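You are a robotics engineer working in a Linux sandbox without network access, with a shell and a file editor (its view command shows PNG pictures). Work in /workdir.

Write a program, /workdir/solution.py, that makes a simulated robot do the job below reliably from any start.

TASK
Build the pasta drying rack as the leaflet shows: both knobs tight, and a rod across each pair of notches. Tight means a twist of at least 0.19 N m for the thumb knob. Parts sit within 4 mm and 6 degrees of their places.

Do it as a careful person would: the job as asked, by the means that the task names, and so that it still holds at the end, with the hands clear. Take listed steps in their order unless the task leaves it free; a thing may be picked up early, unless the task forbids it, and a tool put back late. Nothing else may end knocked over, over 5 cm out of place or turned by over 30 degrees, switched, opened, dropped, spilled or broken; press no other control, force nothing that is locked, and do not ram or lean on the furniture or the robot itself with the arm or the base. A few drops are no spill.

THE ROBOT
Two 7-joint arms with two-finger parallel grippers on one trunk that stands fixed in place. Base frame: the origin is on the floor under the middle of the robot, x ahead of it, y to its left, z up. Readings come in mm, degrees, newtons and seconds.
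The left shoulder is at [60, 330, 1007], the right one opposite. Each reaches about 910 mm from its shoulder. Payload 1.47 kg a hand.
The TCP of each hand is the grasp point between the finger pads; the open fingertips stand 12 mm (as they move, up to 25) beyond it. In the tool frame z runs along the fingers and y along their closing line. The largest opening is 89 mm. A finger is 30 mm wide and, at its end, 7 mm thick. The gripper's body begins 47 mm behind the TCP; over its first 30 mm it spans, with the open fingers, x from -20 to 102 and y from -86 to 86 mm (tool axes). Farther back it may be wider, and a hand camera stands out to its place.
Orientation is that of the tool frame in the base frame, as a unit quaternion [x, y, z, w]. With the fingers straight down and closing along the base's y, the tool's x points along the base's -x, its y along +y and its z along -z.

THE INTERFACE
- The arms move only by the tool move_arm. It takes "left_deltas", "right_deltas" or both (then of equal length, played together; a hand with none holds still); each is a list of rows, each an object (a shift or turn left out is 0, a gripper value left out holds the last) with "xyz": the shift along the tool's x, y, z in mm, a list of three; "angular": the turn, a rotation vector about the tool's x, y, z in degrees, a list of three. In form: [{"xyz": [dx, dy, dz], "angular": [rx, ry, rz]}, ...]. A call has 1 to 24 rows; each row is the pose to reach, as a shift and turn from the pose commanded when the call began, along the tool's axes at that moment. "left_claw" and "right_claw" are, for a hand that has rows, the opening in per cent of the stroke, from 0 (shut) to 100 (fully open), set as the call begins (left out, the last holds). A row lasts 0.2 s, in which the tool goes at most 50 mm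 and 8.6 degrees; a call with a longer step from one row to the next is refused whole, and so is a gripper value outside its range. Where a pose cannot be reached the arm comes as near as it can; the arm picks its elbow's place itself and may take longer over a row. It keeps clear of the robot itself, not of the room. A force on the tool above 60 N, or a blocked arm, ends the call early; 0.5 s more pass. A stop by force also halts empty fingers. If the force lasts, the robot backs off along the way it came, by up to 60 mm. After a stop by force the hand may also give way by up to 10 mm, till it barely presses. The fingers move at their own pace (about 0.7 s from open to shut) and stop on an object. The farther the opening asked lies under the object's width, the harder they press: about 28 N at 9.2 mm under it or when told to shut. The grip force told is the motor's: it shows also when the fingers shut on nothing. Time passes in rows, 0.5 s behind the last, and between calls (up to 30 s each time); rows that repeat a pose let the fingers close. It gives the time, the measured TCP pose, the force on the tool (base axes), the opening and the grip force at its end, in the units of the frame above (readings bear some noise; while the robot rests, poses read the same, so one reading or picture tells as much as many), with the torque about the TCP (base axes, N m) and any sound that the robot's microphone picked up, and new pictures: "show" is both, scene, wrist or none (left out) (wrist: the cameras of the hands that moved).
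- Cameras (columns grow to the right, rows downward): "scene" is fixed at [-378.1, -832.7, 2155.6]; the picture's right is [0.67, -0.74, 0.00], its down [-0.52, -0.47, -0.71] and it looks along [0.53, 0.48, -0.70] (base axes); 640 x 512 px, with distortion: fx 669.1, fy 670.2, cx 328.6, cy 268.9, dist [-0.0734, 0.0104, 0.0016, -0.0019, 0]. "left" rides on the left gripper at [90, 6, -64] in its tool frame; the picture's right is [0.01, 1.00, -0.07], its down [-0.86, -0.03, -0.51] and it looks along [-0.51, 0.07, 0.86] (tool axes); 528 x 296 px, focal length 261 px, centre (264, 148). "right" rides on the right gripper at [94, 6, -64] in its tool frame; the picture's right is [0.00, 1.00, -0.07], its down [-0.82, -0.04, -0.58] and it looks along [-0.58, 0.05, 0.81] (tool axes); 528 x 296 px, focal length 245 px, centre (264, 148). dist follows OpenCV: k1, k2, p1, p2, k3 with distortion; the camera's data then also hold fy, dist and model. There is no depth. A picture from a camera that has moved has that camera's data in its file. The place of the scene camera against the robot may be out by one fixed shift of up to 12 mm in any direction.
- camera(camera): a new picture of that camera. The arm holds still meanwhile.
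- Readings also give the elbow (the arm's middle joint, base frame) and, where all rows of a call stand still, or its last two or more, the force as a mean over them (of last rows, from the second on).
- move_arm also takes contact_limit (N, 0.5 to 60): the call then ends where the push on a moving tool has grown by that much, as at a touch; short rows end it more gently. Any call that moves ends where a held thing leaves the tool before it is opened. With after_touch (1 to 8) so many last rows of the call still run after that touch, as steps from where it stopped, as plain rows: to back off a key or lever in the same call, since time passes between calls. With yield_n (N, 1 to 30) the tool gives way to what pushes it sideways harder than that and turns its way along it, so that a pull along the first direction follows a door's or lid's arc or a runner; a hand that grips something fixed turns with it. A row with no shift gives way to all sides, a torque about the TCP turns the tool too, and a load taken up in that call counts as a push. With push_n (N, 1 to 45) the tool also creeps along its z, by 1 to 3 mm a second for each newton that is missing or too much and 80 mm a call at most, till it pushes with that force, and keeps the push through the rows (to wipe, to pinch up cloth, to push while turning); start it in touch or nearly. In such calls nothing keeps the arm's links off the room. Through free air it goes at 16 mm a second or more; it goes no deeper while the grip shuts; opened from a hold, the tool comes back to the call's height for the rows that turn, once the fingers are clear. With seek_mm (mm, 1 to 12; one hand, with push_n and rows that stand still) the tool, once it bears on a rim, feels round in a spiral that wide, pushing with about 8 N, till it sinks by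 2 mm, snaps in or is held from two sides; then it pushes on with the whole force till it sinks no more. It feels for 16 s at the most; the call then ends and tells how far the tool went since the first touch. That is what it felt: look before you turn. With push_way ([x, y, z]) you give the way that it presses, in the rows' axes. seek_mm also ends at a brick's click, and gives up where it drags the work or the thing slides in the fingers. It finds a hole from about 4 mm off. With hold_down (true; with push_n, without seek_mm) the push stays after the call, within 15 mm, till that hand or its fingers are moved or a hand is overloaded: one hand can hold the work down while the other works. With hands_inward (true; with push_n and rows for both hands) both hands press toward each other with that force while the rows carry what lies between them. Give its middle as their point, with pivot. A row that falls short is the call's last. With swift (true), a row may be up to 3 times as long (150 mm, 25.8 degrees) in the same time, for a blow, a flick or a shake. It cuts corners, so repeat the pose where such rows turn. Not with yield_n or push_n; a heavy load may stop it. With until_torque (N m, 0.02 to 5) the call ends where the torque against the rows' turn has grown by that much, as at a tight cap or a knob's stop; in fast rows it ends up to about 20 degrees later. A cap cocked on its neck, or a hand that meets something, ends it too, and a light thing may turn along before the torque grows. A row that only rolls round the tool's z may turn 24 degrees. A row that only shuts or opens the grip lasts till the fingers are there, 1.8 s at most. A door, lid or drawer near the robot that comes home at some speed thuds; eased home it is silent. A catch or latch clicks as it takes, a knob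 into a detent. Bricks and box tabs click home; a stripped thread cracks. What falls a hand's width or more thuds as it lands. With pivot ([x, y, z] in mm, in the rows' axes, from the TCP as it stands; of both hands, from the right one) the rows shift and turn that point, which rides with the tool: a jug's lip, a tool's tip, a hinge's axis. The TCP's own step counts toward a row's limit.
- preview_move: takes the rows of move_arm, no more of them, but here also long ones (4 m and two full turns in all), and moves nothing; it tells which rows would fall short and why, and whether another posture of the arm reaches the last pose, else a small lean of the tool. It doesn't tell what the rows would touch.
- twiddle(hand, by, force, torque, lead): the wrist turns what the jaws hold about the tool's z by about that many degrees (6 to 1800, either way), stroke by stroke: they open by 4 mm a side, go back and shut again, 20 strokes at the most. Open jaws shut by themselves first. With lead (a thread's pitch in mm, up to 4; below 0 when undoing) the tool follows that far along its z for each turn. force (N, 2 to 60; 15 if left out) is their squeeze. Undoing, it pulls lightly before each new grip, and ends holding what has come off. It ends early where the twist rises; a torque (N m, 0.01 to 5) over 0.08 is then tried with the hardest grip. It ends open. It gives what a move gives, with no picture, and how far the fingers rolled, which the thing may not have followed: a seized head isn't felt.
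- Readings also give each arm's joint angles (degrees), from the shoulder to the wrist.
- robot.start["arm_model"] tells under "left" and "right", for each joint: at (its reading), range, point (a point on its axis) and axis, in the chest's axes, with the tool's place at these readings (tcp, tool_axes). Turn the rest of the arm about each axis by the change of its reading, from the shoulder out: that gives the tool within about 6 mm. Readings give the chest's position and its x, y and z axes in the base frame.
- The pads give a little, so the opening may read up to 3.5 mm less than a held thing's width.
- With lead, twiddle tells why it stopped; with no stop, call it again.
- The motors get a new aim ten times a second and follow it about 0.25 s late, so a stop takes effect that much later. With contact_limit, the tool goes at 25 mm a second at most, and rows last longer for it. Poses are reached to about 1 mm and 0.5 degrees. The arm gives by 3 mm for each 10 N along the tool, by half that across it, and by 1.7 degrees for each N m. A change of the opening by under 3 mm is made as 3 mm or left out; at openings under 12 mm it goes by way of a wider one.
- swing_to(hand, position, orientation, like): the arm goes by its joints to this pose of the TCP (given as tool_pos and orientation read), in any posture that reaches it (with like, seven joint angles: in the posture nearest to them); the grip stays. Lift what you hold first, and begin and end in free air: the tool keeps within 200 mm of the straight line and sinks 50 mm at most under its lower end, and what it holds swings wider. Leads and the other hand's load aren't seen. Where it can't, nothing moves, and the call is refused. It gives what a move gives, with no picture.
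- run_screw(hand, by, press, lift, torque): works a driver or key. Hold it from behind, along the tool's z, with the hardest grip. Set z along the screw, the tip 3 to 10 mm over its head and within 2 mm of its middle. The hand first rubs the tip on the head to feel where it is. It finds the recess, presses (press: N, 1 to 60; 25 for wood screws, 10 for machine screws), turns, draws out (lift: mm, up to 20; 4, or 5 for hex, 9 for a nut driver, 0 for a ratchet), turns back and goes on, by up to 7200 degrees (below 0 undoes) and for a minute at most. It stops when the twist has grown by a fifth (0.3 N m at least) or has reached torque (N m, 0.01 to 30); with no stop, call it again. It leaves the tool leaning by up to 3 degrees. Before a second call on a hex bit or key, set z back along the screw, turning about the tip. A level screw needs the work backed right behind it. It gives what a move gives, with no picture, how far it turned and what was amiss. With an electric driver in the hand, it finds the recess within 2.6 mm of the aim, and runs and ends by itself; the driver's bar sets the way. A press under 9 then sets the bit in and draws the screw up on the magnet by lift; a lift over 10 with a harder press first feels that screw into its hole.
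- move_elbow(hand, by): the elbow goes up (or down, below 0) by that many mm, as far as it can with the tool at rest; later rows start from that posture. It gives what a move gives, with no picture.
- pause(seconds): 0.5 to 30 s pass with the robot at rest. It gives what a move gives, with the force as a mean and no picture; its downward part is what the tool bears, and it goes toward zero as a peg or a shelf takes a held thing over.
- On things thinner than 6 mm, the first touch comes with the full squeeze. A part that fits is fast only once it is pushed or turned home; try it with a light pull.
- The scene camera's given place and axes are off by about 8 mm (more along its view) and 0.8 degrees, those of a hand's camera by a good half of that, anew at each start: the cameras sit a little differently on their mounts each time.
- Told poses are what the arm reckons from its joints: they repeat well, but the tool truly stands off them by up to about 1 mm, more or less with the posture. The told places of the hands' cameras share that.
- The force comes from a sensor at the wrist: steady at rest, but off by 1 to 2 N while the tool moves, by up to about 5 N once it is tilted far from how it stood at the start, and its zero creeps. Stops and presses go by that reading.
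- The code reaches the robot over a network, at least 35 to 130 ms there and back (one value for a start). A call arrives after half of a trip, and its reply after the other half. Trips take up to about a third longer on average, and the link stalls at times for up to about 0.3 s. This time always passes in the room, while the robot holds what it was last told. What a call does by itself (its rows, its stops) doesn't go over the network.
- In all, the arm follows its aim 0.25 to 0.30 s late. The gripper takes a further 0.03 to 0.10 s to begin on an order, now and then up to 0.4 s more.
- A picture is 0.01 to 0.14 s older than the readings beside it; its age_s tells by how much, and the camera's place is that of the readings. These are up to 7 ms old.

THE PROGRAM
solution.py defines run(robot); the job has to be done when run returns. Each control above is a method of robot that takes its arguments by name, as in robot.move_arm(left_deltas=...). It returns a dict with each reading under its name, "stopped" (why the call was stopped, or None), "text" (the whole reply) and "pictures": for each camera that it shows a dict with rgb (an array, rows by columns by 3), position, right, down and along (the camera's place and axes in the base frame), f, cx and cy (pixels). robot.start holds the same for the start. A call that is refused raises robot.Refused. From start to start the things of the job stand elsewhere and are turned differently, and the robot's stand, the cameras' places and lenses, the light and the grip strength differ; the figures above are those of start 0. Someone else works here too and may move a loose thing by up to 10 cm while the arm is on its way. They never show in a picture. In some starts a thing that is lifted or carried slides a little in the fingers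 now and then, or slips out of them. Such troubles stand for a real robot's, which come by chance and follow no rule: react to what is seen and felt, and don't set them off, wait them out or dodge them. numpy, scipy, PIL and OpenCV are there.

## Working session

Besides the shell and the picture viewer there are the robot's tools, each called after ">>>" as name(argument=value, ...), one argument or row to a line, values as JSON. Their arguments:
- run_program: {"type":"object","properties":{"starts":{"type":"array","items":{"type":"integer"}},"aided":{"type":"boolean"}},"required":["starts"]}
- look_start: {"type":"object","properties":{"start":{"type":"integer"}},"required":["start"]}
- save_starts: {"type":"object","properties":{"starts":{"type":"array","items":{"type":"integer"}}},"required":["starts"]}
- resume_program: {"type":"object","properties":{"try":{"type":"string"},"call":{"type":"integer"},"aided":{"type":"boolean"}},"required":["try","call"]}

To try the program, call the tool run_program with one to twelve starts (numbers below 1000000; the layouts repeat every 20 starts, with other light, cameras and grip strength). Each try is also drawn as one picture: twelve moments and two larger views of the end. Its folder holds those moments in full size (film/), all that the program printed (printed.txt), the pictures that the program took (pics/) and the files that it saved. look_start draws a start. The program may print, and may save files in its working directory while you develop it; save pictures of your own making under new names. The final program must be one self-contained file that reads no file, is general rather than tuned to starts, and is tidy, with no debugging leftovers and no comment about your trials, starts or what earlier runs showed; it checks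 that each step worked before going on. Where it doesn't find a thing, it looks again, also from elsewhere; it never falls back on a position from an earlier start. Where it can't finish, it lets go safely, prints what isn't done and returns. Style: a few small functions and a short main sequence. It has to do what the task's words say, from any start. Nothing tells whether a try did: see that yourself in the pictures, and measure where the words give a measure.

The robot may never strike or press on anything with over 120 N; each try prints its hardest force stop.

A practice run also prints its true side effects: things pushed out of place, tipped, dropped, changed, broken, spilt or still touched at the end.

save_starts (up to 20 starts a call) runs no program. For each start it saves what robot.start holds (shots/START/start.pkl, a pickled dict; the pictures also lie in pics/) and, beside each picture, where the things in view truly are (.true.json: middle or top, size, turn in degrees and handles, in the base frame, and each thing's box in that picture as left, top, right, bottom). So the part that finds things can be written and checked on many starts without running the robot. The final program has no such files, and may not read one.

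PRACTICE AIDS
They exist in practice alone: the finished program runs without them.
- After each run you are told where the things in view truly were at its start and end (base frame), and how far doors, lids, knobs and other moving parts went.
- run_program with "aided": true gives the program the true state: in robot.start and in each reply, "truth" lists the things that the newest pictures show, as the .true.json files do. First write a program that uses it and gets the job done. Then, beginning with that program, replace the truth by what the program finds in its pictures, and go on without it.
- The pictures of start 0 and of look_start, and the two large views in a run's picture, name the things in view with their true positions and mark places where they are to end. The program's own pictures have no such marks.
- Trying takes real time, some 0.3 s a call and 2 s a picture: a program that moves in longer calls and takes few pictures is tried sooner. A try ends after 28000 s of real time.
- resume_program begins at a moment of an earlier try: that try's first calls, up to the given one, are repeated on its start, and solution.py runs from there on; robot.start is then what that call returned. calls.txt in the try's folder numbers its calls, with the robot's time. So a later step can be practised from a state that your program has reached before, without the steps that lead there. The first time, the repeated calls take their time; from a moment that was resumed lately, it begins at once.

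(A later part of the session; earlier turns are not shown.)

```bash
cd /workdir/dev && cat p1_vision.py
```

```text
"""Builds the pasta drying rack: posts, crossbars, thumb knobs, then rods.

The parts are found with the hand cameras, by colour first and then by fitting their edges.
Lengths are in mm and angles in degrees. A pose is a 4x4 matrix in the base frame; that of a
part includes the size of the kit. A box is the matrix that maps the cube of +-1 onto it.
"""
from collections import namedtuple
from dataclasses import dataclass
from itertools import product

import cv2
import numpy as np
from numpy.linalg import inv, norm
from scipy.sparse.csgraph import dijkstra
from scipy.spatial import ConvexHull
from scipy.spatial.transform import Rotation


class Setback(Exception):
    """A step did not work out; the job goes on from what is known now."""


# ---------------------------------------------------------------- geometry

CUBE = np.array(list(product((-1., 1.), repeat=3)))


def shift(x=0., y=0., z=0.):
    pose = np.eye(4)
    pose[:3, 3] = x, y, z
    return pose


def turn(x=0., y=0., z=0.):
    pose = np.eye(4)
    pose[:3, :3] = cv2.Rodrigues(np.radians([x, y, z], dtype=float))[0]
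    return pose


def nudge(x):
    return shift(*x[:3]) @ turn(*x[3:6])


def grow(factor):
    return np.diag([factor, factor, factor, 1.])


def about(pose, change):
    """The pose after a change made at its own origin, along the base frame's axes."""
    return shift(*pose[:3, 3]) @ change @ shift(*-pose[:3, 3]) @ pose


def rigid(pose):
    return pose @ grow(1 / norm(pose[:3, 0]))


def rotvec(pose):
    return Rotation.from_matrix(rigid(pose)[:3, :3]).as_rotvec(degrees=True)


def apply(pose, points):
    return np.asarray(points) @ pose[:3, :3].T + pose[:3, 3]


def unit(vectors):
    return vectors / (norm(vectors, axis=-1, keepdims=True) + 1e-12)


def distance(a, b):
    return norm(a[:3, 3] - b[:3, 3])


def box(*spans):
    """A box from three spans, each a length about the middle or a pair of limits."""
    low, high = np.array([(-s / 2, s / 2) if np.isscalar(s) else s for s in spans]).T
    return shift(*(low + high) / 2) @ np.diag([*(high - low) / 2, 1])


def block(*spans):
    return apply(box(*spans), CUBE)


def drum(diameter, *heights):
    return np.array([apply(turn(z=angle), [diameter / 2, 0, z])
                     for angle in range(0, 360, 15) for z in heights])


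def box_faces(boxes):
    planes = np.c_[np.r_[np.eye(3), -np.eye(3)], -np.ones(6)] @ inv(np.reshape(boxes, (-1, 4, 4)))
    return planes / norm(planes[..., :3], axis=-1, keepdims=True)


def hidden(eye, points, solids):
    """Which points lie behind or in any of the convex solids, each given by its face planes."""
    near = (solids @ np.r_[eye, 1])[..., None] + .05
    far = solids @ np.c_[points, np.ones(len(points))].T + .05
    crossing = near / (near - far + 1e-12)
    enter = np.where(near > 0, np.where(far < 0, crossing, 2), 0).max(1)
    leave = np.where((near < 0) & (far > 0), crossing, 1).min(1)
    return (enter < leave).any(0)


# ---------------------------------------------------------------- the kit

class Shape:
    """A union of convex solids, with sample points along its edges, from the height `sunk` up."""

    def __init__(self, *solids, pitch=3, sunk=-np.inf):
        hulls = [ConvexHull(corners) for corners in solids]
        faces = [np.unique(hull.equations.round(5), axis=0) for hull in hulls]
        self.faces = np.array([np.resize(f, (max(map(len, faces)), 4)) for f in faces])
        self.corners = np.concatenate(solids)
        self.box = box(*zip(self.corners.min(0), self.corners.max(0)))
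        edges = np.array([row for hull in hulls for row in self.sample_edges(hull, pitch)])
        depth = (self.faces[..., :3] @ edges[:, 0].T + self.faces[..., 3:]).max(1)
        self.edges = edges[((depth < .01).sum(0) < 2) & (edges[:, 0, 2] > sunk)].transpose(1, 0, 2)

    @staticmethod
    def sample_edges(hull, pitch):
        for i, neighbours in enumerate(hull.neighbors):
            for j in neighbours[neighbours > i]:
                normals = hull.equations[[i, j], :3]
                if normals[0] @ normals[1] < .9999:
                    a, b = hull.points[np.intersect1d(*hull.simplices[[i, j]])]
                    count = int(norm(b - a) / pitch) + 1
                    for k in range(count):
                        yield a + (b - a) * (k + .5) / count, (b - a) / norm(b - a), *normals

    def outline(self, eye):
        """Points on the rims and creases that show from there, with the ways along and outward."""
        points, along, first, second = self.edges
        faces_first, faces_second = (((eye - points) * n).sum(1) > 0 for n in (first, second))
        shown = (faces_first != faces_second) | (faces_first & ((first * second).sum(1) < .75))
        shown[shown] = ~hidden(eye, points[shown], self.faces)
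        return np.array([points, along, unit(first + second)])[:, shown]


@dataclass(eq=False)
class Kind:
    name: str
    count: int
    shape: Shape
    colour: tuple  # limits of warmth, greenness and brightness, as log ratios to the table's
    rests: list  # poses over the table in which to look for it, the usual one first
    guises: list  # turns that its patch of colour does not tell apart
    twins: list  # turns that leave it the same
    handles: tuple = ()  # where to take it: the fingers close along y
    width: float = 0  # between the fingers
    play: float = 0  # how much wider they open to let go
    pads: tuple = ()  # where the handle may lie on a finger (off its middle, from its tip), the surest first
    lift: float = 0  # how far it goes straight up from a place, and down to one
    push: float = 0  # the force, in N, with which it is set in
    sinks: float = 0  # how far under the rim of its seat it then comes, at least


def spins(step, end=360):
    return [turn(z=angle) for angle in range(0, end, step)]


def rolls(step):
    return [turn(x=angle) for angle in range(0, 360, step)]


def crossbar():
    half = [np.r_[block(22, (a, b), (-1, 9)), block(22, (a + 2 * (a > 7), b - 2 * (b < 116)), (9, 11))]
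            for a, b in ((6.2, 29.4), (42.6, 61.4), (74.6, 93.4), (106.6, 116))]
    half.append(block((6.2, 11), 12.4, (-1, 11)))
    return Shape(block(22, 232, (-11, -1)), *half, *(apply(turn(z=180), solid) for solid in half))


def thumb_knob():
    head = np.r_[drum(27.6, -6.5, 4.2), drum(27, 5.2), drum(25.4, 6)]
    return Shape(head, drum(17.5, -14, -6.5), drum(6.5, -14.1, -14), pitch=2)


WOOD = (.16, .8), (-.1, .2), (-.4, 1)

BASE = Kind('base', 1, Shape(block(240, 120, (0, 28)), pitch=6), ((-.55, -.1), (.09, .5), (-1.2, .4)),
            rests=[shift()], guises=[shift()], twins=spins(180))
POST = Kind('post', 2, Shape(block(20, 20, (-158, 12)), block(11, 11, (12, 33)), drum(6, 33, 45), sunk=-138), WOOD,
            rests=[shift(z=166), shift(z=14) @ turn(y=90)], guises=spins(30, 90) + [turn(x=180)], twins=spins(90),
            handles=(shift(),), width=20, play=13, pads=((0, 15), (0, 6), (10, 5), (-10, 5)),
            lift=48, push=8, sinks=12)
BAR = Kind('crossbar', 2, crossbar(), ((.25, 1.2), (-.4, -.03), (-1.6, -.1)),
           rests=[shift(z=17)], guises=[turn(y=angle) for angle in range(0, 360, 90)], twins=spins(180),
           handles=(turn(z=90), *(shift(y=52) @ turn(z=90) @ roll for roll in rolls(90))),
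           width=22, play=11, pads=((0, 8), (0, 3), (0, -2)), lift=52, push=6, sinks=26)
KNOB = Kind('knob', 2, thumb_knob(), ((-.36, .05), (-.12, .05), (-3, -.45)),
            rests=[shift(z=20), shift(z=42)],
            guises=rolls(180) + [spin @ turn(x=tilt) for spin in spins(30) for tilt in (90, 58)],
            twins=spins(10), handles=(shift(), shift(z=-3)), width=28, play=10,
            pads=((0, 8), (0, 3), (7, 6), (-7, 6), (10, 4), (-10, 4)), lift=28, push=5, sinks=2.2)
ROD = Kind('rod', 6, Shape(apply(turn(y=90), drum(12, -119.3, 119.3))), WOOD,
           rests=[shift(z=24), shift(z=10), shift(z=34), shift(z=203)], guises=[shift()],
           twins=[spin @ roll for spin in spins(180) for roll in rolls(15)],
           handles=(shift(), shift(x=35), shift(x=-35)), width=12, play=6, pads=((0, 9), (0, 4)),
           lift=34, push=3.5, sinks=7)
KINDS = BASE, POST, BAR, ROD, KNOB


class Part:
    def __init__(self, kind, pose):
        self.kind, self.pose = kind, pose

    @property
    def box(self):
        return self.pose @ self.kind.shape.box

    @property
    def width(self):
        return self.kind.width * norm(self.pose[:3, 0])

    def aligned(self, pose):
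        """Of the equal ways to tell its pose, the one that is turned most like this one."""
        return max(self.pose @ self.kind.twins, key=lambda twin: (twin * pose)[:3, :3].sum())


# ---------------------------------------------------------------- vision

REACHES = 16, 12, 10, 8, 6, 4, 3, 2, 2  # how many pixels away edges are looked for, round by round
BEVEL = .3  # how far, as a rule, edges seem to lie in- or outside their places
Fit = namedtuple('Fit', 'pose share count')
Match = namedtuple('Match', 'view points outward edge normal weight')


def merit(fit):
    return fit.count * (fit.share - .55)


def camera_pose(picture):
    pose = shift(*picture['position'])
    axes = np.c_[picture['right'], picture['down'], picture['along']]
    pose[:3, :3] = Rotation.from_matrix(axes).as_matrix()
    return pose


class Camera:
    """What is learnt of a hand camera: the error of its told pose, and the table's colour in it."""
    error = np.eye(4)
    grey = None


class View:
    """A picture from a hand camera, with the boxes of what the hand put in its way."""

    def __init__(self, picture, camera, screens):
        self.image = cv2.GaussianBlur(np.float32(picture['rgb']), (0, 0), .7)
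        self.size = np.array(self.image.shape[1::-1])
        self.lens = np.array([[picture['f'], 0, picture['cx'] - .5],
                              [0, picture['f'], picture['cy'] - .5], [0, 0, 1]])
        self.told, self.camera, self.screens = camera_pose(picture), camera, list(screens)

    @property
    def pose(self):
        return self.told @ self.camera.error

    def pixels(self, points):
        """Where points, given in the camera's frame, show."""
        return points @ self.lens[:2].T / np.maximum(points[:, 2:], 1)

    def unscreened(self, boxes=()):
        mask = np.ones(self.image.shape[:2], np.float32)
        for screen in (*self.screens, *boxes):
            corners = apply(inv(self.pose) @ screen, CUBE)
            if corners[:, 2].min() > 1:
                cv2.fillConvexPoly(mask, cv2.convexHull(np.int32(self.pixels(corners))), 0)
        return mask

    def likeness(self, kind):
        """How well each pixel has that kind's colour, from 0 to 1."""
        red, green, blue = np.log((self.image + 8) / (self.camera.grey + 8)).transpose(2, 0, 1)
        traits = np.dstack([red - blue, green - (red + blue) / 2, (red + green + blue) / 3])
        excess = (traits - traits.clip(*np.float32(kind.colour).T)) / np.float32([.08, .04, .15])
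        return np.exp(-(excess ** 2).sum(2))

    def rectify(self, image, plane, size):
        """The image as it lies on a plane, whose pose takes map cells to the base frame."""
        warp = self.lens @ (inv(self.pose) @ plane)[:3, [0, 1, 3]]
        return cv2.warpPerspective(image, warp, size, flags=cv2.INTER_LINEAR | cv2.WARP_INVERSE_MAP)

    def match_edges(self, shape, pose, boxes, reach):
        """For each outline point in sight: the nearest edge in the picture, its normal and weight."""
        to_camera = inv(self.pose) @ pose
        points, along, outward = shape.outline(inv(to_camera)[:3, 3])
        at, ahead = (self.pixels(apply(to_camera, p)) for p in (points, points + along / 2))
        keep = ((at > reach + 3) & (at < self.size - reach - 4)).all(1)
        keep[keep] = ~hidden(self.pose[:3, 3], apply(pose, points[keep]), box_faces(self.screens + boxes))
        if not keep.any():
            return None
        at, along = at[keep], unit(ahead - at)[keep]
        normal = along[:, ::-1] * [1, -1]
        steps = np.arange(-reach - 1, reach + 1.1, .5)
        lines = at[:, None] + normal[:, None] * steps[:, None]
        profile = np.mean([cv2.remap(self.image, np.float32(lines + along[:, None] * k), None,
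                                     cv2.INTER_CUBIC) for k in (-1, 0, 1)], 0).clip(1)
        offset, strength = steepest(profile, steps, reach)
        return Match(self, points[keep], outward[keep], at + normal * offset[:, None], normal,
                     np.clip(strength / 10, 0, 1))


def steepest(profiles, steps, reach):
    """Place and height of the steepest colour step in each profile, favouring the middle."""
    level = profiles.mean((1, 2), keepdims=True)
    light = (profiles / level) ** 2.2 * level / 2.2
    slope = norm(light[:, 2:] - light[:, :-2], axis=2)
    before, here, after, steps = slope[:, :-2], slope[:, 1:-1], slope[:, 2:], steps[2:-2]
    score = np.where((here >= before) & (here > after), here * np.exp(-(steps / reach) ** 2), 0)
    place = steps + (after - before) / np.maximum(2 * here - before - after, 1e-3) / 4
    best = np.arange(len(score)), score.argmax(1)
    return place[best].clip(-reach, reach), score[best]


def fit_edges(shape, views, boxes, posed, spread, rounds):
    """Finds the x with which posed(x, view) lays the shape on the edges in all the views.

    spread is how far each entry of x is expected to be from 0. Also gives the share of the
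    outline in sight that then lies on an edge, and the number of points in sight.
    """
    spread = np.r_[spread, BEVEL]
    x = np.zeros(len(spread))

    def misses(x):
        seen = [m.view.pixels(apply(inv(m.view.pose) @ posed(x, m.view), m.points + m.outward * x[-1]))
                for m in matches]
        return np.concatenate([((at - m.edge) * m.normal).sum(1) for at, m in zip(seen, matches)])

    for reach in REACHES[-rounds:]:
        matches = list(filter(None, (v.match_edges(shape, posed(x, v), boxes, reach) for v in views)))
        if not matches:
            return x, 0., 0
        strength = np.concatenate([m.weight for m in matches])
        miss = misses(x)
        slopes = np.array([(misses(x + e / 1000) - miss) * 1000 for e in np.diag(spread)])
        step = np.zeros(len(x))
        for _ in range(5):
            weighted = slopes * strength / (1 + ((miss + step @ slopes) * 4 / reach) ** 2)
            step = -np.linalg.solve(weighted @ slopes.T + np.eye(len(x)), weighted @ miss + x / spread)
        x = x + step * spread
    return x, np.mean((strength > .3) & (abs(miss + step @ slopes) < 1)), len(miss)


def fit_pose(kind, pose, views, boxes, spread):
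    """The pose near this one that suits the views best, from a narrow search and a wide one."""
    fits = [fit_edges(kind.shape, views, boxes, lambda x, _: about(pose, nudge(x)), spread, n) for n in (3, 6)]
    x, share, count = max(fits, key=lambda fit: fit[1] - norm(fit[0][:6] / spread) / 30)
    return Fit(about(pose, nudge(x)), share, count)


def fit_guise(kind, pose, views, boxes):
    """Of the ways in which a part may lie about there, the one that explains most."""
    middle = shift(*kind.shape.box[:3, 3])
    fits = [fit_pose(kind, pose @ middle @ guise @ inv(middle), views, boxes, (6, 6, 3, 4, 4, 12))
            for guise in kind.guises]
    return max(fits, key=merit)


CELL = 2.5
MAP, MAP_SIZE = shift(200, -650) @ grow(CELL), (300, 550)


def colour_map(layers, heights):
    """The mean, over the views and these heights, of a likeness laid out on the table's map."""
    total = sum(view.rectify(layer, shift(z=z) @ MAP, MAP_SIZE) for view, layer in layers for z in heights)
    return total[..., 0] / (total[..., 1] + .3 * len(heights))


def footprint(length, width, yaw):
    """A filter for a rectangle that stands out from its surroundings."""
    half = int(np.hypot(length, width) / 2 / CELL) + 6
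    y, x = np.mgrid[-half:half + 1, -half:half + 1] * CELL
    local = np.dstack([x, y]) @ turn(z=yaw)[:2, :2]
    body = (abs(local) < [length / 2, width / 2]).all(2)
    rim = abs((abs(local) - [length * .56, width * .56]).max(2) - 6) < 4
    return np.float32(body / body.sum() - rim / rim.sum())


def patches(kind, rest, views, boxes):
    """Where on the table the kind's colour and size show, at this rest: scores and poses, the best first."""
    masks = [view.unscreened(boxes) for view in views]
    layers = [(view, np.dstack([view.likeness(kind) * mask, mask])) for view, mask in zip(views, masks)]
    corners = apply(rest, kind.shape.corners)
    low, high = corners.min(0), corners.max(0)
    length, width, height = high - low
    seen = colour_map(layers, np.linspace(low[2], high[2], int(height / 20) + 3)[1:-1])
    yaws = range(0, 180, 3 if max(length, width) > 50 else 180)
    scores = np.array([cv2.filter2D(seen, -1, footprint(length, width, yaw)) for yaw in yaws])
    best = scores.max(0)
    peaks = np.argwhere((best == cv2.dilate(best, np.ones((13, 13)))) & (best > .1))
    return [(best[row, col], shift(*apply(MAP, [col, row, 0])) @ turn(z=yaws[scores[:, row, col].argmax()])
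             @ shift(*-(low + high)[:2] / 2) @ rest)
            for row, col in sorted(peaks, key=lambda peak: -best[tuple(peak)])]


def find_leaflet(views, table):
    """The box of the leaflet on its stand: the slanted plane on which the views' print agrees."""
    prints = []
    for view in views:
        light = np.log(view.image.mean(2) + 8)
        detail = cv2.GaussianBlur(light, (0, 0), 1) - cv2.GaussianBlur(light, (0, 0), 3)
        prints.append(np.tanh(detail * 15) * cv2.erode(view.unscreened(), np.ones((15, 15))))

    def rated(foot):
        flat = np.array([v.rectify(p, foot @ grow(5) @ shift(x=-140), (280, 56)) for v, p in zip(views, prints)])
        agreement = np.convolve((flat.sum(0) ** 2 - (flat ** 2).sum(0)).sum(0), np.ones(80), 'same')
        return agreement.max(), foot @ shift(x=5 * (agreement.argmax() - 140))

    def best(feet):
        return max(map(rated, feet), key=lambda item: item[0])[1]

    foot = best(rigid(table) @ turn(z=yaw - 90) @ shift(y=ahead) @ turn(x=60)
                for yaw, ahead in product(range(-24, 25, 3), range(450, 1000, 8)))
    for step in (2, 2, 1, 1):
        foot = best(about(foot, shift(x=2 * x) @ turn(y=y, z=z)) for x, y, z in product((-step, 0, step), repeat=3))
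    return foot @ box(500, (-20, 330), (-150, 3))
```

```bash
cd /workdir/dev && cat p2_arm.py
```

```text
# ---------------------------------------------------------------- the arms

DOWN = turn(x=180)
JOINT_LIMITS = np.array([(-170, 170), (-112, 114), (-1, 1), (30, 178), (-120, 120), (-90, 170), (-160, 160)])
BACK = 70  # how far the hand draws back from a part
MARGIN = 20  # the room that an arm keeps on its way


def fingertip(opening):
    """How far the fingers reach beyond the TCP."""
    return np.sqrt(55 ** 2 - (opening / 2 - 9) ** 2) - 30


def finger_boxes(opening, slack=0):
    inner, tip = opening / 2, fingertip(opening)
    steps = (31, 7, 0, 10), (32, 13.5, 10, 40), (40, 30, 40, 58), (44, 48, 58, 100)
    return [side @ box(width + 2 * slack, (inner - slack, inner + thick + slack), (tip - back, tip - front + slack))
            for width, thick, front, back in steps for side in spins(180)]


def hand_boxes(opening):
    return finger_boxes(opening) + [
        box(48, 104, (-82, -47)), box((-60, 42), 108, (-160, -82)),
        box((40, 120), 64, (-104, -47)), box(104, 104, (-295, -160))]


def gaps(boxes, others):
    """For each set of boxes, how far it is at least from each of the others (below 0 if they meet)."""
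    a, b = np.broadcast_arrays(np.array(boxes)[..., None, :3, :], np.array(others)[:, :3])
    between = a[..., 3] - b[..., 3]
    gap = (abs(between) - abs(a[..., :3]).sum(-1) - abs(b[..., :3]).sum(-1)).max(-1)
    near = gap < 2 * MARGIN
    a, b = a[near][..., :3], b[near][..., :3]
    crossed = np.cross(a[..., None], b[..., None, :], axis=1).reshape(-1, 3, 9)
    axes = unit(np.concatenate([a, b, crossed + 1e-6], 2).transpose(0, 2, 1))
    gap[near] = (abs(axes @ between[near][..., None]).sum(2) - (abs(axes @ a) + abs(axes @ b)).sum(2)).max(1)
    return gap.min(-2)


def lean(poses):
    """The angle of the fingers from straight down."""
    return np.degrees(np.arccos(np.clip(-poses[..., 2, 2], -1, 1)))


class Arm:
    def __init__(self, robot, side):
        self.robot, self.side, self.reply = robot, side, robot.start
        model, chest = robot.start['arm_model'][side], robot.start['chest position']
        self.zero, self.axes, self.pivots = model['at'], np.array(model['axis']), np.add(model['point'], chest)
        self.tool = shift(*np.add(model['tcp'], chest))
        self.tool[:3, :3] = self.pose[:3, :3]
        self.mount = inv(self.pose) @ camera_pose(robot.start['pictures'][side])
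        self.home = shift(*self.pivots[0] * [1, 1.4, 1] + [220, 0, 120]) @ DOWN
        self.camera, self.aim = Camera(), self.pose
        self.held = None  # the part in the fingers
        self.hold = self.slip = None  # the tool's intended pose on it, and how far the part is off that

    def reading(self, name):
        return np.array(self.reply[f'{self.side}_{name}'])

    @property
    def pose(self):
        pose = shift(*self.reading('tool_pos'))
        pose[:3, :3] = Rotation.from_quat(self.reading('orientation')).as_matrix()
        return pose

    @property
    def opening(self):
        return float(self.reading('gripper_width'))

    @property
    def parked(self):
        return distance(self.pose, self.home) < 20

    @property
    def gripping(self):
        return abs(self.opening - self.held.width) < 4

    @property
    def grip(self):
        """The pose of the held part in the tool's frame."""
        return self.slip @ inv(self.hold)

    @property
    def load(self):
        return [self.grip @ self.held.kind.shape.box] if self.held else []

    def facing(self, point):
        """The turn that takes the base frame's x to the way from the shoulder to that point."""
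        x, y, _ = point - self.pivots[0]
        return turn(z=np.degrees(np.arctan2(y, x)))

    def forward(self, joints):
        """For rows of joint angles: the tool's poses, the joints' axes and their pivots."""
        moved, axes, pivots = np.tile(np.eye(4), (len(joints), 1, 1)), [], []
        for axis, pivot, angles in zip(self.axes, self.pivots, (joints - self.zero).T):
            axes.append(moved[:, :3, :3] @ axis)
            pivots.append(moved[:, :3] @ np.r_[pivot, 1])
            moved[:, :3, :3] = moved[:, :3, :3] @ Rotation.from_rotvec(np.outer(np.radians(angles), axis)).as_matrix()
            moved[:, :3, 3] = pivots[-1] - moved[:, :3, :3] @ pivot
        return moved @ self.tool, np.stack(axes, 1), np.stack(pivots, 1)

    def solve(self, poses, wrist=80):
        """Joint angles for these poses with the elbow up, or NaN for those out of easy reach."""
        poses = np.array(poses)
        marks = np.array([[0, 0], [0, 0], [0, -200], [1, 1]])
        joints = np.tile([0., 0, 0, 100, 0, wrist, 0], (len(poses), 1))
        for _ in range(16):
            tools, axes, pivots = self.forward(joints)
            have, want = ((p @ marks)[:, :3].transpose(0, 2, 1) for p in (tools, poses))
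            slopes = np.cross(axes[:, :, None], have[:, None] - pivots[:, :, None]).reshape(-1, 7, 6)
            slopes[:, [2, 6]] = 0
            step = np.linalg.solve(slopes @ slopes.transpose(0, 2, 1) + 50 * np.eye(7),
                                   slopes @ (want - have).reshape(-1, 6, 1))[..., 0]
            joints += np.degrees(step / np.maximum(1, 2 * abs(step).max(1, keepdims=True)))
        tools, axes, _ = self.forward(joints)
        twist = Rotation.from_matrix((poses @ inv(tools))[:, :3, :3]).as_rotvec(degrees=True)
        joints[:, 6] = (twist * axes[:, 6]).sum(1)
        bad = ((abs(want - have).max((1, 2)) > 1) | (abs(joints[:, 5]) < 14)
               | (joints != joints.clip(*JOINT_LIMITS.T)).any(1))
        joints[bad] = self.solve(poses[bad], -60) if wrist > 0 and bad.any() else np.nan
        return joints

    def eased(self, poses):
        """The poses, each leant away from the shoulder as far as it takes to reach it, if a little will do."""
        poses = np.array(poses)
        for _ in range(4):
            short = np.flatnonzero(~(self.solve(poses)[:, 3] > JOINT_LIMITS[3, 0] + 8))
            if not len(short):
                break
            for i in short:
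                facing = self.facing(poses[i, :3, 3])
                poses[i] = about(poses[i], facing @ turn(y=-4) @ facing.T)
        return poses

    def backed(self, pose):
        """The pose from which the open fingers come to this one, and to which they go from it."""
        return self.eased([pose @ shift(z=-BACK)])[0]

    def room(self, joints, hand, obstacles):
        """For rows of joint angles, the gap from hand and forearm to each obstacle."""
        gap = np.full((len(joints), len(obstacles)), -np.inf)
        known = ~np.isnan(joints).any(1)
        if known.any():
            tools, _, pivots = self.forward(joints[known])
            forearm = np.tile(box(100, 100, 100), (len(tools), 4, 1, 1))
            forearm[..., :3, 3] = np.linspace(pivots[:, 5], pivots[:, 3], 4, axis=1)
            gap[known] = gaps(np.concatenate([tools[:, None] @ hand, forearm], 1), obstacles)
        return gap

    def route(self, pose, obstacles):
        """Postures that lead to the pose, clear of the obstacles."""
        hand = hand_boxes(self.opening) + self.load
        detours = [shift(*apply(self.facing(end[:3, 3]), [-back, 0, up])) @ end
                   for end in (self.pose, pose) for up in (30, 80, 150, 240) for back in (0, 70, 150, 240)]
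        nodes = np.r_[[self.reading('joint angles')], self.solve([pose, self.home, *self.eased(detours)])]
        need = np.minimum(self.room(nodes, hand, obstacles).min(1) - 2, MARGIN)
        usable = (need == MARGIN) | (np.arange(len(nodes)) < 2) & np.isfinite(need)
        lengths = np.where(np.outer(usable, usable), norm(nodes[:, None] - nodes, axis=2) + 30, 0)
        checked = set()
        while chain := shortest_chain(lengths):
            legs = [leg for leg in zip(chain, chain[1:]) if leg not in checked]
            if not legs:
                return nodes[chain]
            for a, b in legs:
                checked.add((a, b))
                way = np.linspace(nodes[a], nodes[b], int(lengths[a, b] / 3))
                if self.room(way, hand, obstacles).min() < min(need[a], need[b]):
                    lengths[a, b] = 0
        return None

    def travel(self, pose, obstacles):
        """Swings to the pose by a clear way, and tells whether there was one."""
        chain = self.route(pose, obstacles)
        if chain is None:
            return False
        stops = np.concatenate([np.linspace(a, b, int(abs(b - a)[:6].max() / 35) + 2)[1:]
                                for a, b in zip(chain, chain[1:])])
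        for joints, stop in zip(stops, [*self.forward(stops)[0][:-1], pose]):
            try:
                self.reply = self.robot.swing_to(
                    hand=self.side, position=stop[:3, 3].tolist(), like=joints.tolist(),
                    orientation=Rotation.from_matrix(stop[:3, :3]).as_quat().tolist())
            except self.robot.Refused:
                return False
            self.aim = self.pose if self.reply['stopped'] else stop
            if self.reply['stopped']:
                raise Setback(f"the {self.side} arm was stopped: {self.reply['stopped']}")
        return True

    def move(self, pose, step=20, hold=0, **options):
        """Goes straight to the pose, and tells whether it got there without a stop."""
        change = inv(self.aim) @ pose
        way, angles = change[:3, 3], rotvec(change)
        count = min(24, int(max(norm(way) / step, norm(angles) / 6)) + 1)
        shares = [*np.linspace(0, 1, count + 1)[1:], *[1] * hold]
        rows = [{'xyz': (way * share).tolist(), 'angular': (angles * share).tolist()} for share in shares]
        self.reply = self.robot.move_arm(**{f'{self.side}_deltas': rows}, **options)
        if self.reply['stopped']:
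            share = np.clip((inv(self.aim) @ self.pose)[:3, 3] @ way / (way @ way + 1e-6), 0, 1)
            pose = self.aim @ nudge(np.r_[way, angles] * share)
        self.aim = self.pose if 'out of reach' in self.reply['text'] else pose
        return not self.reply['stopped']

    def open_to(self, opening):
        self.move(self.aim, hold=4, **{f'{self.side}_claw': min(100., opening / .89)})

    def screw(self, torques):
        """Spins the knob between the fingers down its thread. Once it binds, it gets short, quick twists,
        which hardly turn the rack along. Tells whether one of them came to its torque."""
        self.reply = self.robot.twiddle(hand=self.side, by=1800, force=20, torque=.08, lead=1.)
        self.aim, opening = self.pose, self.opening
        if not self.reply['stopped']:
            return False
        self.move(self.aim @ turn(z=-90))
        for torque in torques:
            self.open_to(0)
            if not self.move(self.aim @ turn(z=17), until_torque=torque):
                self.aim = self.pose
                return 'torque' in self.reply['stopped']
            self.open_to(opening)
        return False

    def picture(self):
        screens = [self.pose @ b for b in finger_boxes(self.opening, 1.5)[:6]]
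        return View(self.robot.camera(camera=self.side)['pictures'][self.side], self.camera, screens)


def shortest_chain(lengths):
    """The cheapest chain of nodes from 0 to 1, where a length of 0 is no link; empty if there is none."""
    before = dijkstra(lengths, indices=0, return_predecessors=True)[1]
    chain = [1]
    while chain[0] > 0:
        chain.insert(0, before[chain[0]])
    return chain if chain[0] == 0 else []
```

```bash
cd /workdir/dev && sed -n 1,330p p3_job.py
```

```text
# ---------------------------------------------------------------- finding things

UNSEEN = box((200, 1200), 2000, (0, 1020))  # kept clear of until the things in it are found
SURVEY = {'left': ((400, 420, 28), (620, 480, 28), (800, 280, 55), (800, 40, 55), (640, 160, 28), (420, 60, 28)),
          'right': ((400, -300, 28), (620, -300, 28), (560, -40, 28))}  # x, y and the tool's pitch

# Sides to look from: the camera's turn from outward, the tool's pitch, and the distance.
FROM_AFAR = (-130, 0, 380), (-60, -20, 360), (0, 40, 400), (60, -20, 360), (130, 0, 380)
FROM_NEARBY = (100, 0, 240), (0, 45, 260), (-100, 0, 240)
FROM_CLOSE = (-110, -15, 200), (0, -15, 200), (110, -15, 200)
FROM_ABOVE = (-70, 10, 420), (0, 28, 420), (70, 10, 420)

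PLAIN, SURE, GONE = .72, .6, .5  # shares of its outline with which a part shows plainly, is there, is gone


class Seat:
    """A place in the rack, at an offset from the parts in the seats that bear it."""

    def __init__(self, kind, bearers=(), offset=(0, 0, 0), facing=None):
        self.kind, self.bearers, self.offset, self.facing = kind, bearers, offset, facing
        self.part, self.loose = None, kind is KNOB

    @property
    def ready(self):
        return all(seat.part and seat.ready for seat in self.bearers)

    @property
    def done(self):
        return self.part and not self.loose

    @property
    def ground(self):
        return self.bearers[0].ground if self.bearers else self

    @property
    def pose(self):
        """Where its part belongs. One that rests on two others is centred over the base, lengthwise."""
        if not self.bearers:
            return self.part.aligned(self.facing)
        points = [apply(seat.part.aligned(seat.pose), self.offset) for seat in self.bearers]
        middle, along, level = np.mean(points, 0), unit(points[0] - points[-1]), self.ground.pose
        way = middle - level[:3, 3]
        way -= along * (along[:2] @ way[:2])
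        return about(level, nudge([*way, *np.degrees(np.cross(unit(level[:3, 0]), along))]))

    @property
    def entry(self):
        """Where its part is let go of."""
        return self.pose @ shift(z=THREAD * (self.kind is KNOB))

    def holds(self, part, slack):
        """Whether the part sits in it, within that many mm and degrees. A loose knob sits higher."""
        error = inv(rigid(self.pose)) @ part.aligned(self.pose)
        away = error[:3, 3] - [0, 0, np.clip(error[2, 3], 0, THREAD) * self.loose]
        turned = rotvec(error) * [self.kind is not ROD, 1, self.kind is not KNOB]
        return part.kind is self.kind and norm(away) < slack and norm(turned) < 1.5 * slack


THREAD = 6.3  # how far a knob goes down as it is tightened
NOTCHES = 100, -36, -68, 68, -100, 36  # from far to near on each side, keeping the posts balanced


def rack_seats(base, arm):
    """The seats in the leaflet's order, with y pointing away from that arm."""
    ground = Seat(BASE, facing=base.aligned(arm.facing(base.pose[:3, 3]) @ turn(z=-90)))
    ground.part = base
    posts = [Seat(POST, [ground], (x, 0, 168)) for x in (90, -90)]
    bars = [Seat(BAR, [post], (0, 0, 23)) for post in posts]
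    knobs = [Seat(KNOB, [bar], (0, 0, 25)) for bar in reversed(bars)]
    return [ground, *posts, *bars, *knobs, *(Seat(ROD, bars, (0, y, 5)) for y in NOTCHES)]


class Bench:
    """The two arms, and what is known of the things on the table."""

    def __init__(self, robot):
        self.arms = [Arm(robot, side) for side in SURVEY]
        self.table = shift(z=740)  # a usual height, to aim the first pictures by
        self.fixtures, self.parts, self.seats, self.spots = [UNSEEN], [], [], []
        self.setbacks = 0
        self.last_seen = {}  # for a kind, where a part of it went missing

    @property
    def size(self):
        return self.table[0, 0]

    @property
    def rack(self):
        return [seat.part for seat in self.seats if seat.part]

    def spares(self, kind):
        return [part for part in self.parts if part.kind is kind and part not in self.rack]

    def missing(self, kind):
        return kind.count - sum(part.kind is kind for part in (*self.parts, self.arm.held) if part)

    def boxes(self, *but):
        return [part.box for part in self.parts if part not in but]

    def screens(self, *but):
        return self.boxes(*but) + [self.arm.pose @ load for load in self.arm.load]

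    def obstacles(self, *but, arm=None):
        parked = [other.pose @ box(220, 220, (-300, 25)) for other in self.arms
                  if other is not (arm or self.arm) and other.parked]
        return self.fixtures + self.boxes(*but) + parked

    def doubts(self, count):
        """Chance costs that make the choices differ after setbacks."""
        return np.random.default_rng(self.setbacks).uniform(0, 12 * max(0, self.setbacks - 1), count)

    def travel(self, pose):
        arm, obstacles = self.arm, self.obstacles()
        if not (arm.travel(pose, obstacles) or arm.travel(arm.home, obstacles) and arm.travel(pose, obstacles)):
            raise Setback(f'the {arm.side} arm finds no clear way')

    def use(self, arm):
        """Makes way for this arm by parking the other one."""
        for self.arm in self.arms:
            if self.arm is not arm and not self.arm.parked:
                self.travel(self.arm.home)
        self.arm = arm

    def glance(self, point, yaw, pitch, reach, part=None):
        """A picture of the point, from as nearly that side and distance as the arm can take it."""
        unsure = [pose @ kind.shape.box for kind, pose in self.last_seen.items() if self.missing(kind)]
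        arm, obstacles = self.arm, self.obstacles() + unsure + ([part.box] if part else [])
        changes = sorted(product((0, 15, 30, 45), (0, 25, -25, 50, -50), (0, 40, 90, 150)),
                         key=lambda c: c[0] + abs(c[1]) + c[2] / 3)
        poses = [shift(*point) @ arm.facing(point) @ turn(y=-tilt) @ turn(z=yaw + aside) @ DOWN @ turn(y=pitch)
                 @ shift(*-arm.mount[:3, 3] - (reach + more) * unit(np.array([-.47, .06, .88])))
                 for tilt, aside, more in changes]
        room = arm.room(arm.solve(poses), hand_boxes(arm.opening) + arm.load, obstacles).min(1)
        screens = box_faces(self.boxes(part) if part else [])
        for pose in np.array(poses)[room > MARGIN + 2]:
            if not hidden((pose @ arm.mount)[:3, 3], point[None], screens)[0] and arm.travel(pose, obstacles):
                return [arm.picture()]
        return []

    def survey(self, arm):
        self.use(arm)
        return [view for x, y, pitch in SURVEY[arm.side]
                for view in self.glance(np.array([x, y, self.table[2, 3]]), 0, pitch, 500)]

    def look(self, pose, sides, part=None):
        return [view for side in sides for view in self.glance(pose[:3, 3], *side, part)]

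    def look_across(self, pose, reach):
        """Two opposite views, with the pose's x running across the pictures."""
        x, y = (self.arm.facing(pose[:3, 3]).T @ pose)[:2, 0]
        return self.look(pose, [(np.degrees(np.arctan2(y, x)) + side, 0, reach) for side in (90, -90)])

    def refit(self, part, views):
        spread = (3, 3, .01, .01, .01, 2) if part.kind is BASE else (3, 3, 1, 1, 1, 3)
        slides = range(-24, 25, 12) if part.kind is ROD else [0]
        fits = [fit_pose(part.kind, part.pose @ shift(x=x), views, self.screens(part), spread) for x in slides]
        return max(fits, key=lambda fit: merit(fit) - distance(fit.pose, part.pose) / 2)

    def measure(self, part, views):
        """Measures the part anew. Gives the share of it that is there: all, if it is out of sight."""
        fit = self.refit(part, views)
        if fit.count > 30 and fit.share > SURE:
            part.pose = fit.pose
        return fit.share if fit.count > 30 else 1

    def rack_in_place(self, view):
        """Whether most of what shows of the rack is where it was."""
        fits = [(self.refit(part, [view]), part.pose) for part in self.rack]
        return sum(fit.count * (1 if fit.share > SURE and distance(fit.pose, pose) < 3 else -1)
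                   for fit, pose in fits) >= 0

    def forget(self, part):
        self.parts.remove(part)
        self.last_seen[part.kind] = part.pose
        for seat in self.seats:
            seat.part = None if seat.part is part else seat.part

    def admit(self, kind, fit):
        """Takes a missing part into account if it shows where no other one is. Dark spots can pass for a knob."""
        part, least = Part(kind, fit.pose), PLAIN if kind is KNOB and self.setbacks < 3 else SURE
        apart = all(distance(part.box, other) > 11 for other in self.boxes())
        if self.missing(kind) and apart and fit.count > 60 and fit.share > least:
            self.parts.append(part)

    def identify(self, kind, views):
        """Looks for the missing parts of a kind on the table. What isn't plain is seen from close by."""
        for rest in kind.rests:
            if not self.missing(kind) or not views:
                return
            tall = [part.box for part in self.parts if part.kind is not BASE]
            found = patches(kind, self.table @ rest, views, tall)[:self.missing(kind) + 8]
            fits = [fit_guise(kind, pose, views, self.boxes()) for _, pose in found]
            ratings = [score + fit.share * fit.count / (fit.count + 50) for (score, _), fit in zip(found, fits)]
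            for rating, fit, (_, pose) in sorted(zip(ratings, fits, found), key=lambda item: -item[0]):
                if not self.missing(kind) or rating < .9:
                    break
                if kind is KNOB or fit.share < PLAIN or fit.count < 800:
                    part = Part(kind, fit.pose)
                    close = self.look(part.box, FROM_CLOSE, part)
                    guesses = pose, shift(*(part.box - pose @ kind.shape.box)[:3, 3]) @ pose
                    fit = max((fit_guise(kind, guess, close, self.boxes()) for guess in guesses), key=merit)
                self.admit(kind, fit)

    def search(self, kind):
        """Looks for what is missing of a kind: on the rack, near its last place, then all over the table."""
        if self.missing(kind) and kind in self.last_seen:
            self.identify(kind, self.look(shift(*self.last_seen[kind][:2, 3]) @ self.table, FROM_ABOVE))
        if self.missing(kind):
            self.inspect()
        for arm in sorted(self.arms, key=lambda arm: arm is not self.arm):
            if self.missing(kind):
                self.identify(kind, self.survey(arm))

    def follow_rack(self, parts):
        """Measures the base, and takes it that the rack and these parts on it went along. Gives views of them."""
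        base, before = self.rack[0], self.rack[0].pose
        views = self.look_across(before @ shift(z=185), 290)
        if self.measure(base, views) < .75:
            views, above = [], self.look(before, FROM_ABOVE)
            base.pose = Part(BASE, find_base(above, self.table)).aligned(before)
            if self.measure(base, above) < SURE:
                base.pose = before
                raise Setback('the base does not show clearly')
        for part in (*self.rack[1:], *parts):
            part.pose = base.pose @ inv(before) @ part.pose
        return views or self.look_across(base.pose @ shift(z=185), 290)

    def inspect(self, *parts):
        """Measures the rack and these parts on it, and sees which seats are filled."""
        views = self.follow_rack(parts)
        for part in (*self.rack[1:], *parts):
            if self.measure(part, views) < GONE and (part in parts or part.kind is ROD) and not self.arm.held:
                self.forget(part)
        for seat in self.seats:
            if seat.ready and (not seat.part or seat.kind is ROD) and not self.arm.held:
                if not seat.part and self.missing(seat.kind):
                    self.admit(seat.kind, self.refit(Part(seat.kind, seat.entry), views))
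                slack = 3.6 if seat.part else 2.8
                seat.part = next((part for part in self.parts if seat.holds(part, slack)), None)


def find_base(views, table):
    found = patches(BASE, table, views, []) if views else []
    if not found:
        raise Setback('the base is not in sight')
    return found[0][1]


def calibrate(views, *guesses):
    """Finds the error of one camera together with the base's pose and size, from the best of these guesses."""
    def placed(guess, x):
        return guess @ shift(*x[6:9]) @ turn(z=x[9]) @ grow(1 + x[10])

    def fitted(guess):
        x, share, _ = fit_edges(BASE.shape, views, [], lambda x, v: v.pose @ inv(v.pose @ nudge(x)) @ placed(guess, x),
                                (4, 4, 7, .6, .6, .6, 10, 10, 10, 3, .05), len(REACHES))
        return share, nudge(x), placed(guess, x)

    share, error, pose = max(map(fitted, guesses), key=lambda item: item[0])
    if share < PLAIN:
        raise Setback('the base does not show clearly')
    views[0].camera.error = views[0].camera.error @ error
    return pose


def first_look(bench, arm):
    """Surveys the table with one arm and calibrates its camera on the base."""
    views = bench.survey(arm)
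    arm.camera.grey = np.median([view.image[:200] for view in views], (0, 1, 2))
    views += bench.look(find_base(views, bench.table) @ BASE.shape.box, FROM_AFAR)
    pose = calibrate(views, *(find_base(views, bench.table @ grow(size)) for size in (.94, 1, 1.06)))
    bench.table = shift(z=pose[2, 3]) @ grow(norm(pose[:3, 0]))
    return views, Part(BASE, pose)


def mat_spots(bench):
    """Places on the mat of the posts and crossbars, halfway between them."""
    pairs = sorted(product(bench.spares(POST), bench.spares(BAR)), key=lambda p: distance(p[0].pose, p[1].pose))
    return [shift(*(post.pose + bar.pose)[:2, 3] / 2, bar.pose[2, 3]) @ grow(bench.size) @ shift(z=-11)
            for post, bar in pairs[:2]]


def explore(bench):
    """Finds the table, the leaflet and all the parts."""
    left, right = bench.arms
    bench.fixtures, bench.parts = [UNSEEN], []
    views, base = first_look(bench, left)
    bench.parts = [base]
    bench.identify(POST, views)
    bench.fixtures = [rigid(bench.table) @ box((200, 1200), 2000, (-50, 0)), find_leaflet(views, bench.table)]
    bench.fixtures += [post.pose @ box(35, 35, (-158, -141)) for post in bench.parts[1:]]
    views += bench.look(base.box, FROM_NEARBY)
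    base.pose = calibrate(views, base.pose)
    more = first_look(bench, right)[0] + bench.look(base.box, FROM_NEARBY)
    base.pose = calibrate(more, base.pose)
    bench.table = shift(z=base.pose[2, 3]) @ grow(norm(base.pose[:3, 0]))
    bench.parts, bench.seats = [base], rack_seats(base, right)
    bench.measure(base, views)
    bench.use(left)
    for kind in KINDS:
        bench.identify(kind, views + more)
        bench.search(kind)
    bench.spots = mat_spots(bench)
    return True


# ---------------------------------------------------------------- choosing grasps

def holds_on(kind, handles, size):
    """Poses of the tool on a part, in the part's frame, and how much each is to be avoided."""
    width = kind.width * size
    options = [(handle @ grow(1 / size) @ DOWN @ turn(y=pitch) @ shift(aside, 0, depth - fingertip(width)),
                1.5 * norm(handle[:3, 3]) + 8 * (kind.pads[0][1] - depth) + 4 * abs(aside))
               for handle, pitch, (aside, depth) in product(handles, range(-180, 180, 15), kind.pads)]
    holds, costs = map(np.array, zip(*options))
    fits = gaps(holds[:, None] @ hand_boxes(width + kind.play), [kind.shape.box])[:, 0] > 2
    return holds[fits], costs[fits]


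def underlay(bench, kind, pose):
    """The box of a mat that may lie under a part."""
    top = min(apply(pose, kind.shape.corners)[:, 2].min(), bench.table[2, 3] + 9)
    return shift(*pose[:2, 3], top) @ box(400, 400, (-20, 0))


def rate_holds(bench, arm, part, pose, holds, lift):
    """For each hold on the part, were it at that pose: how awkward it is, and the tool's best pose."""
```

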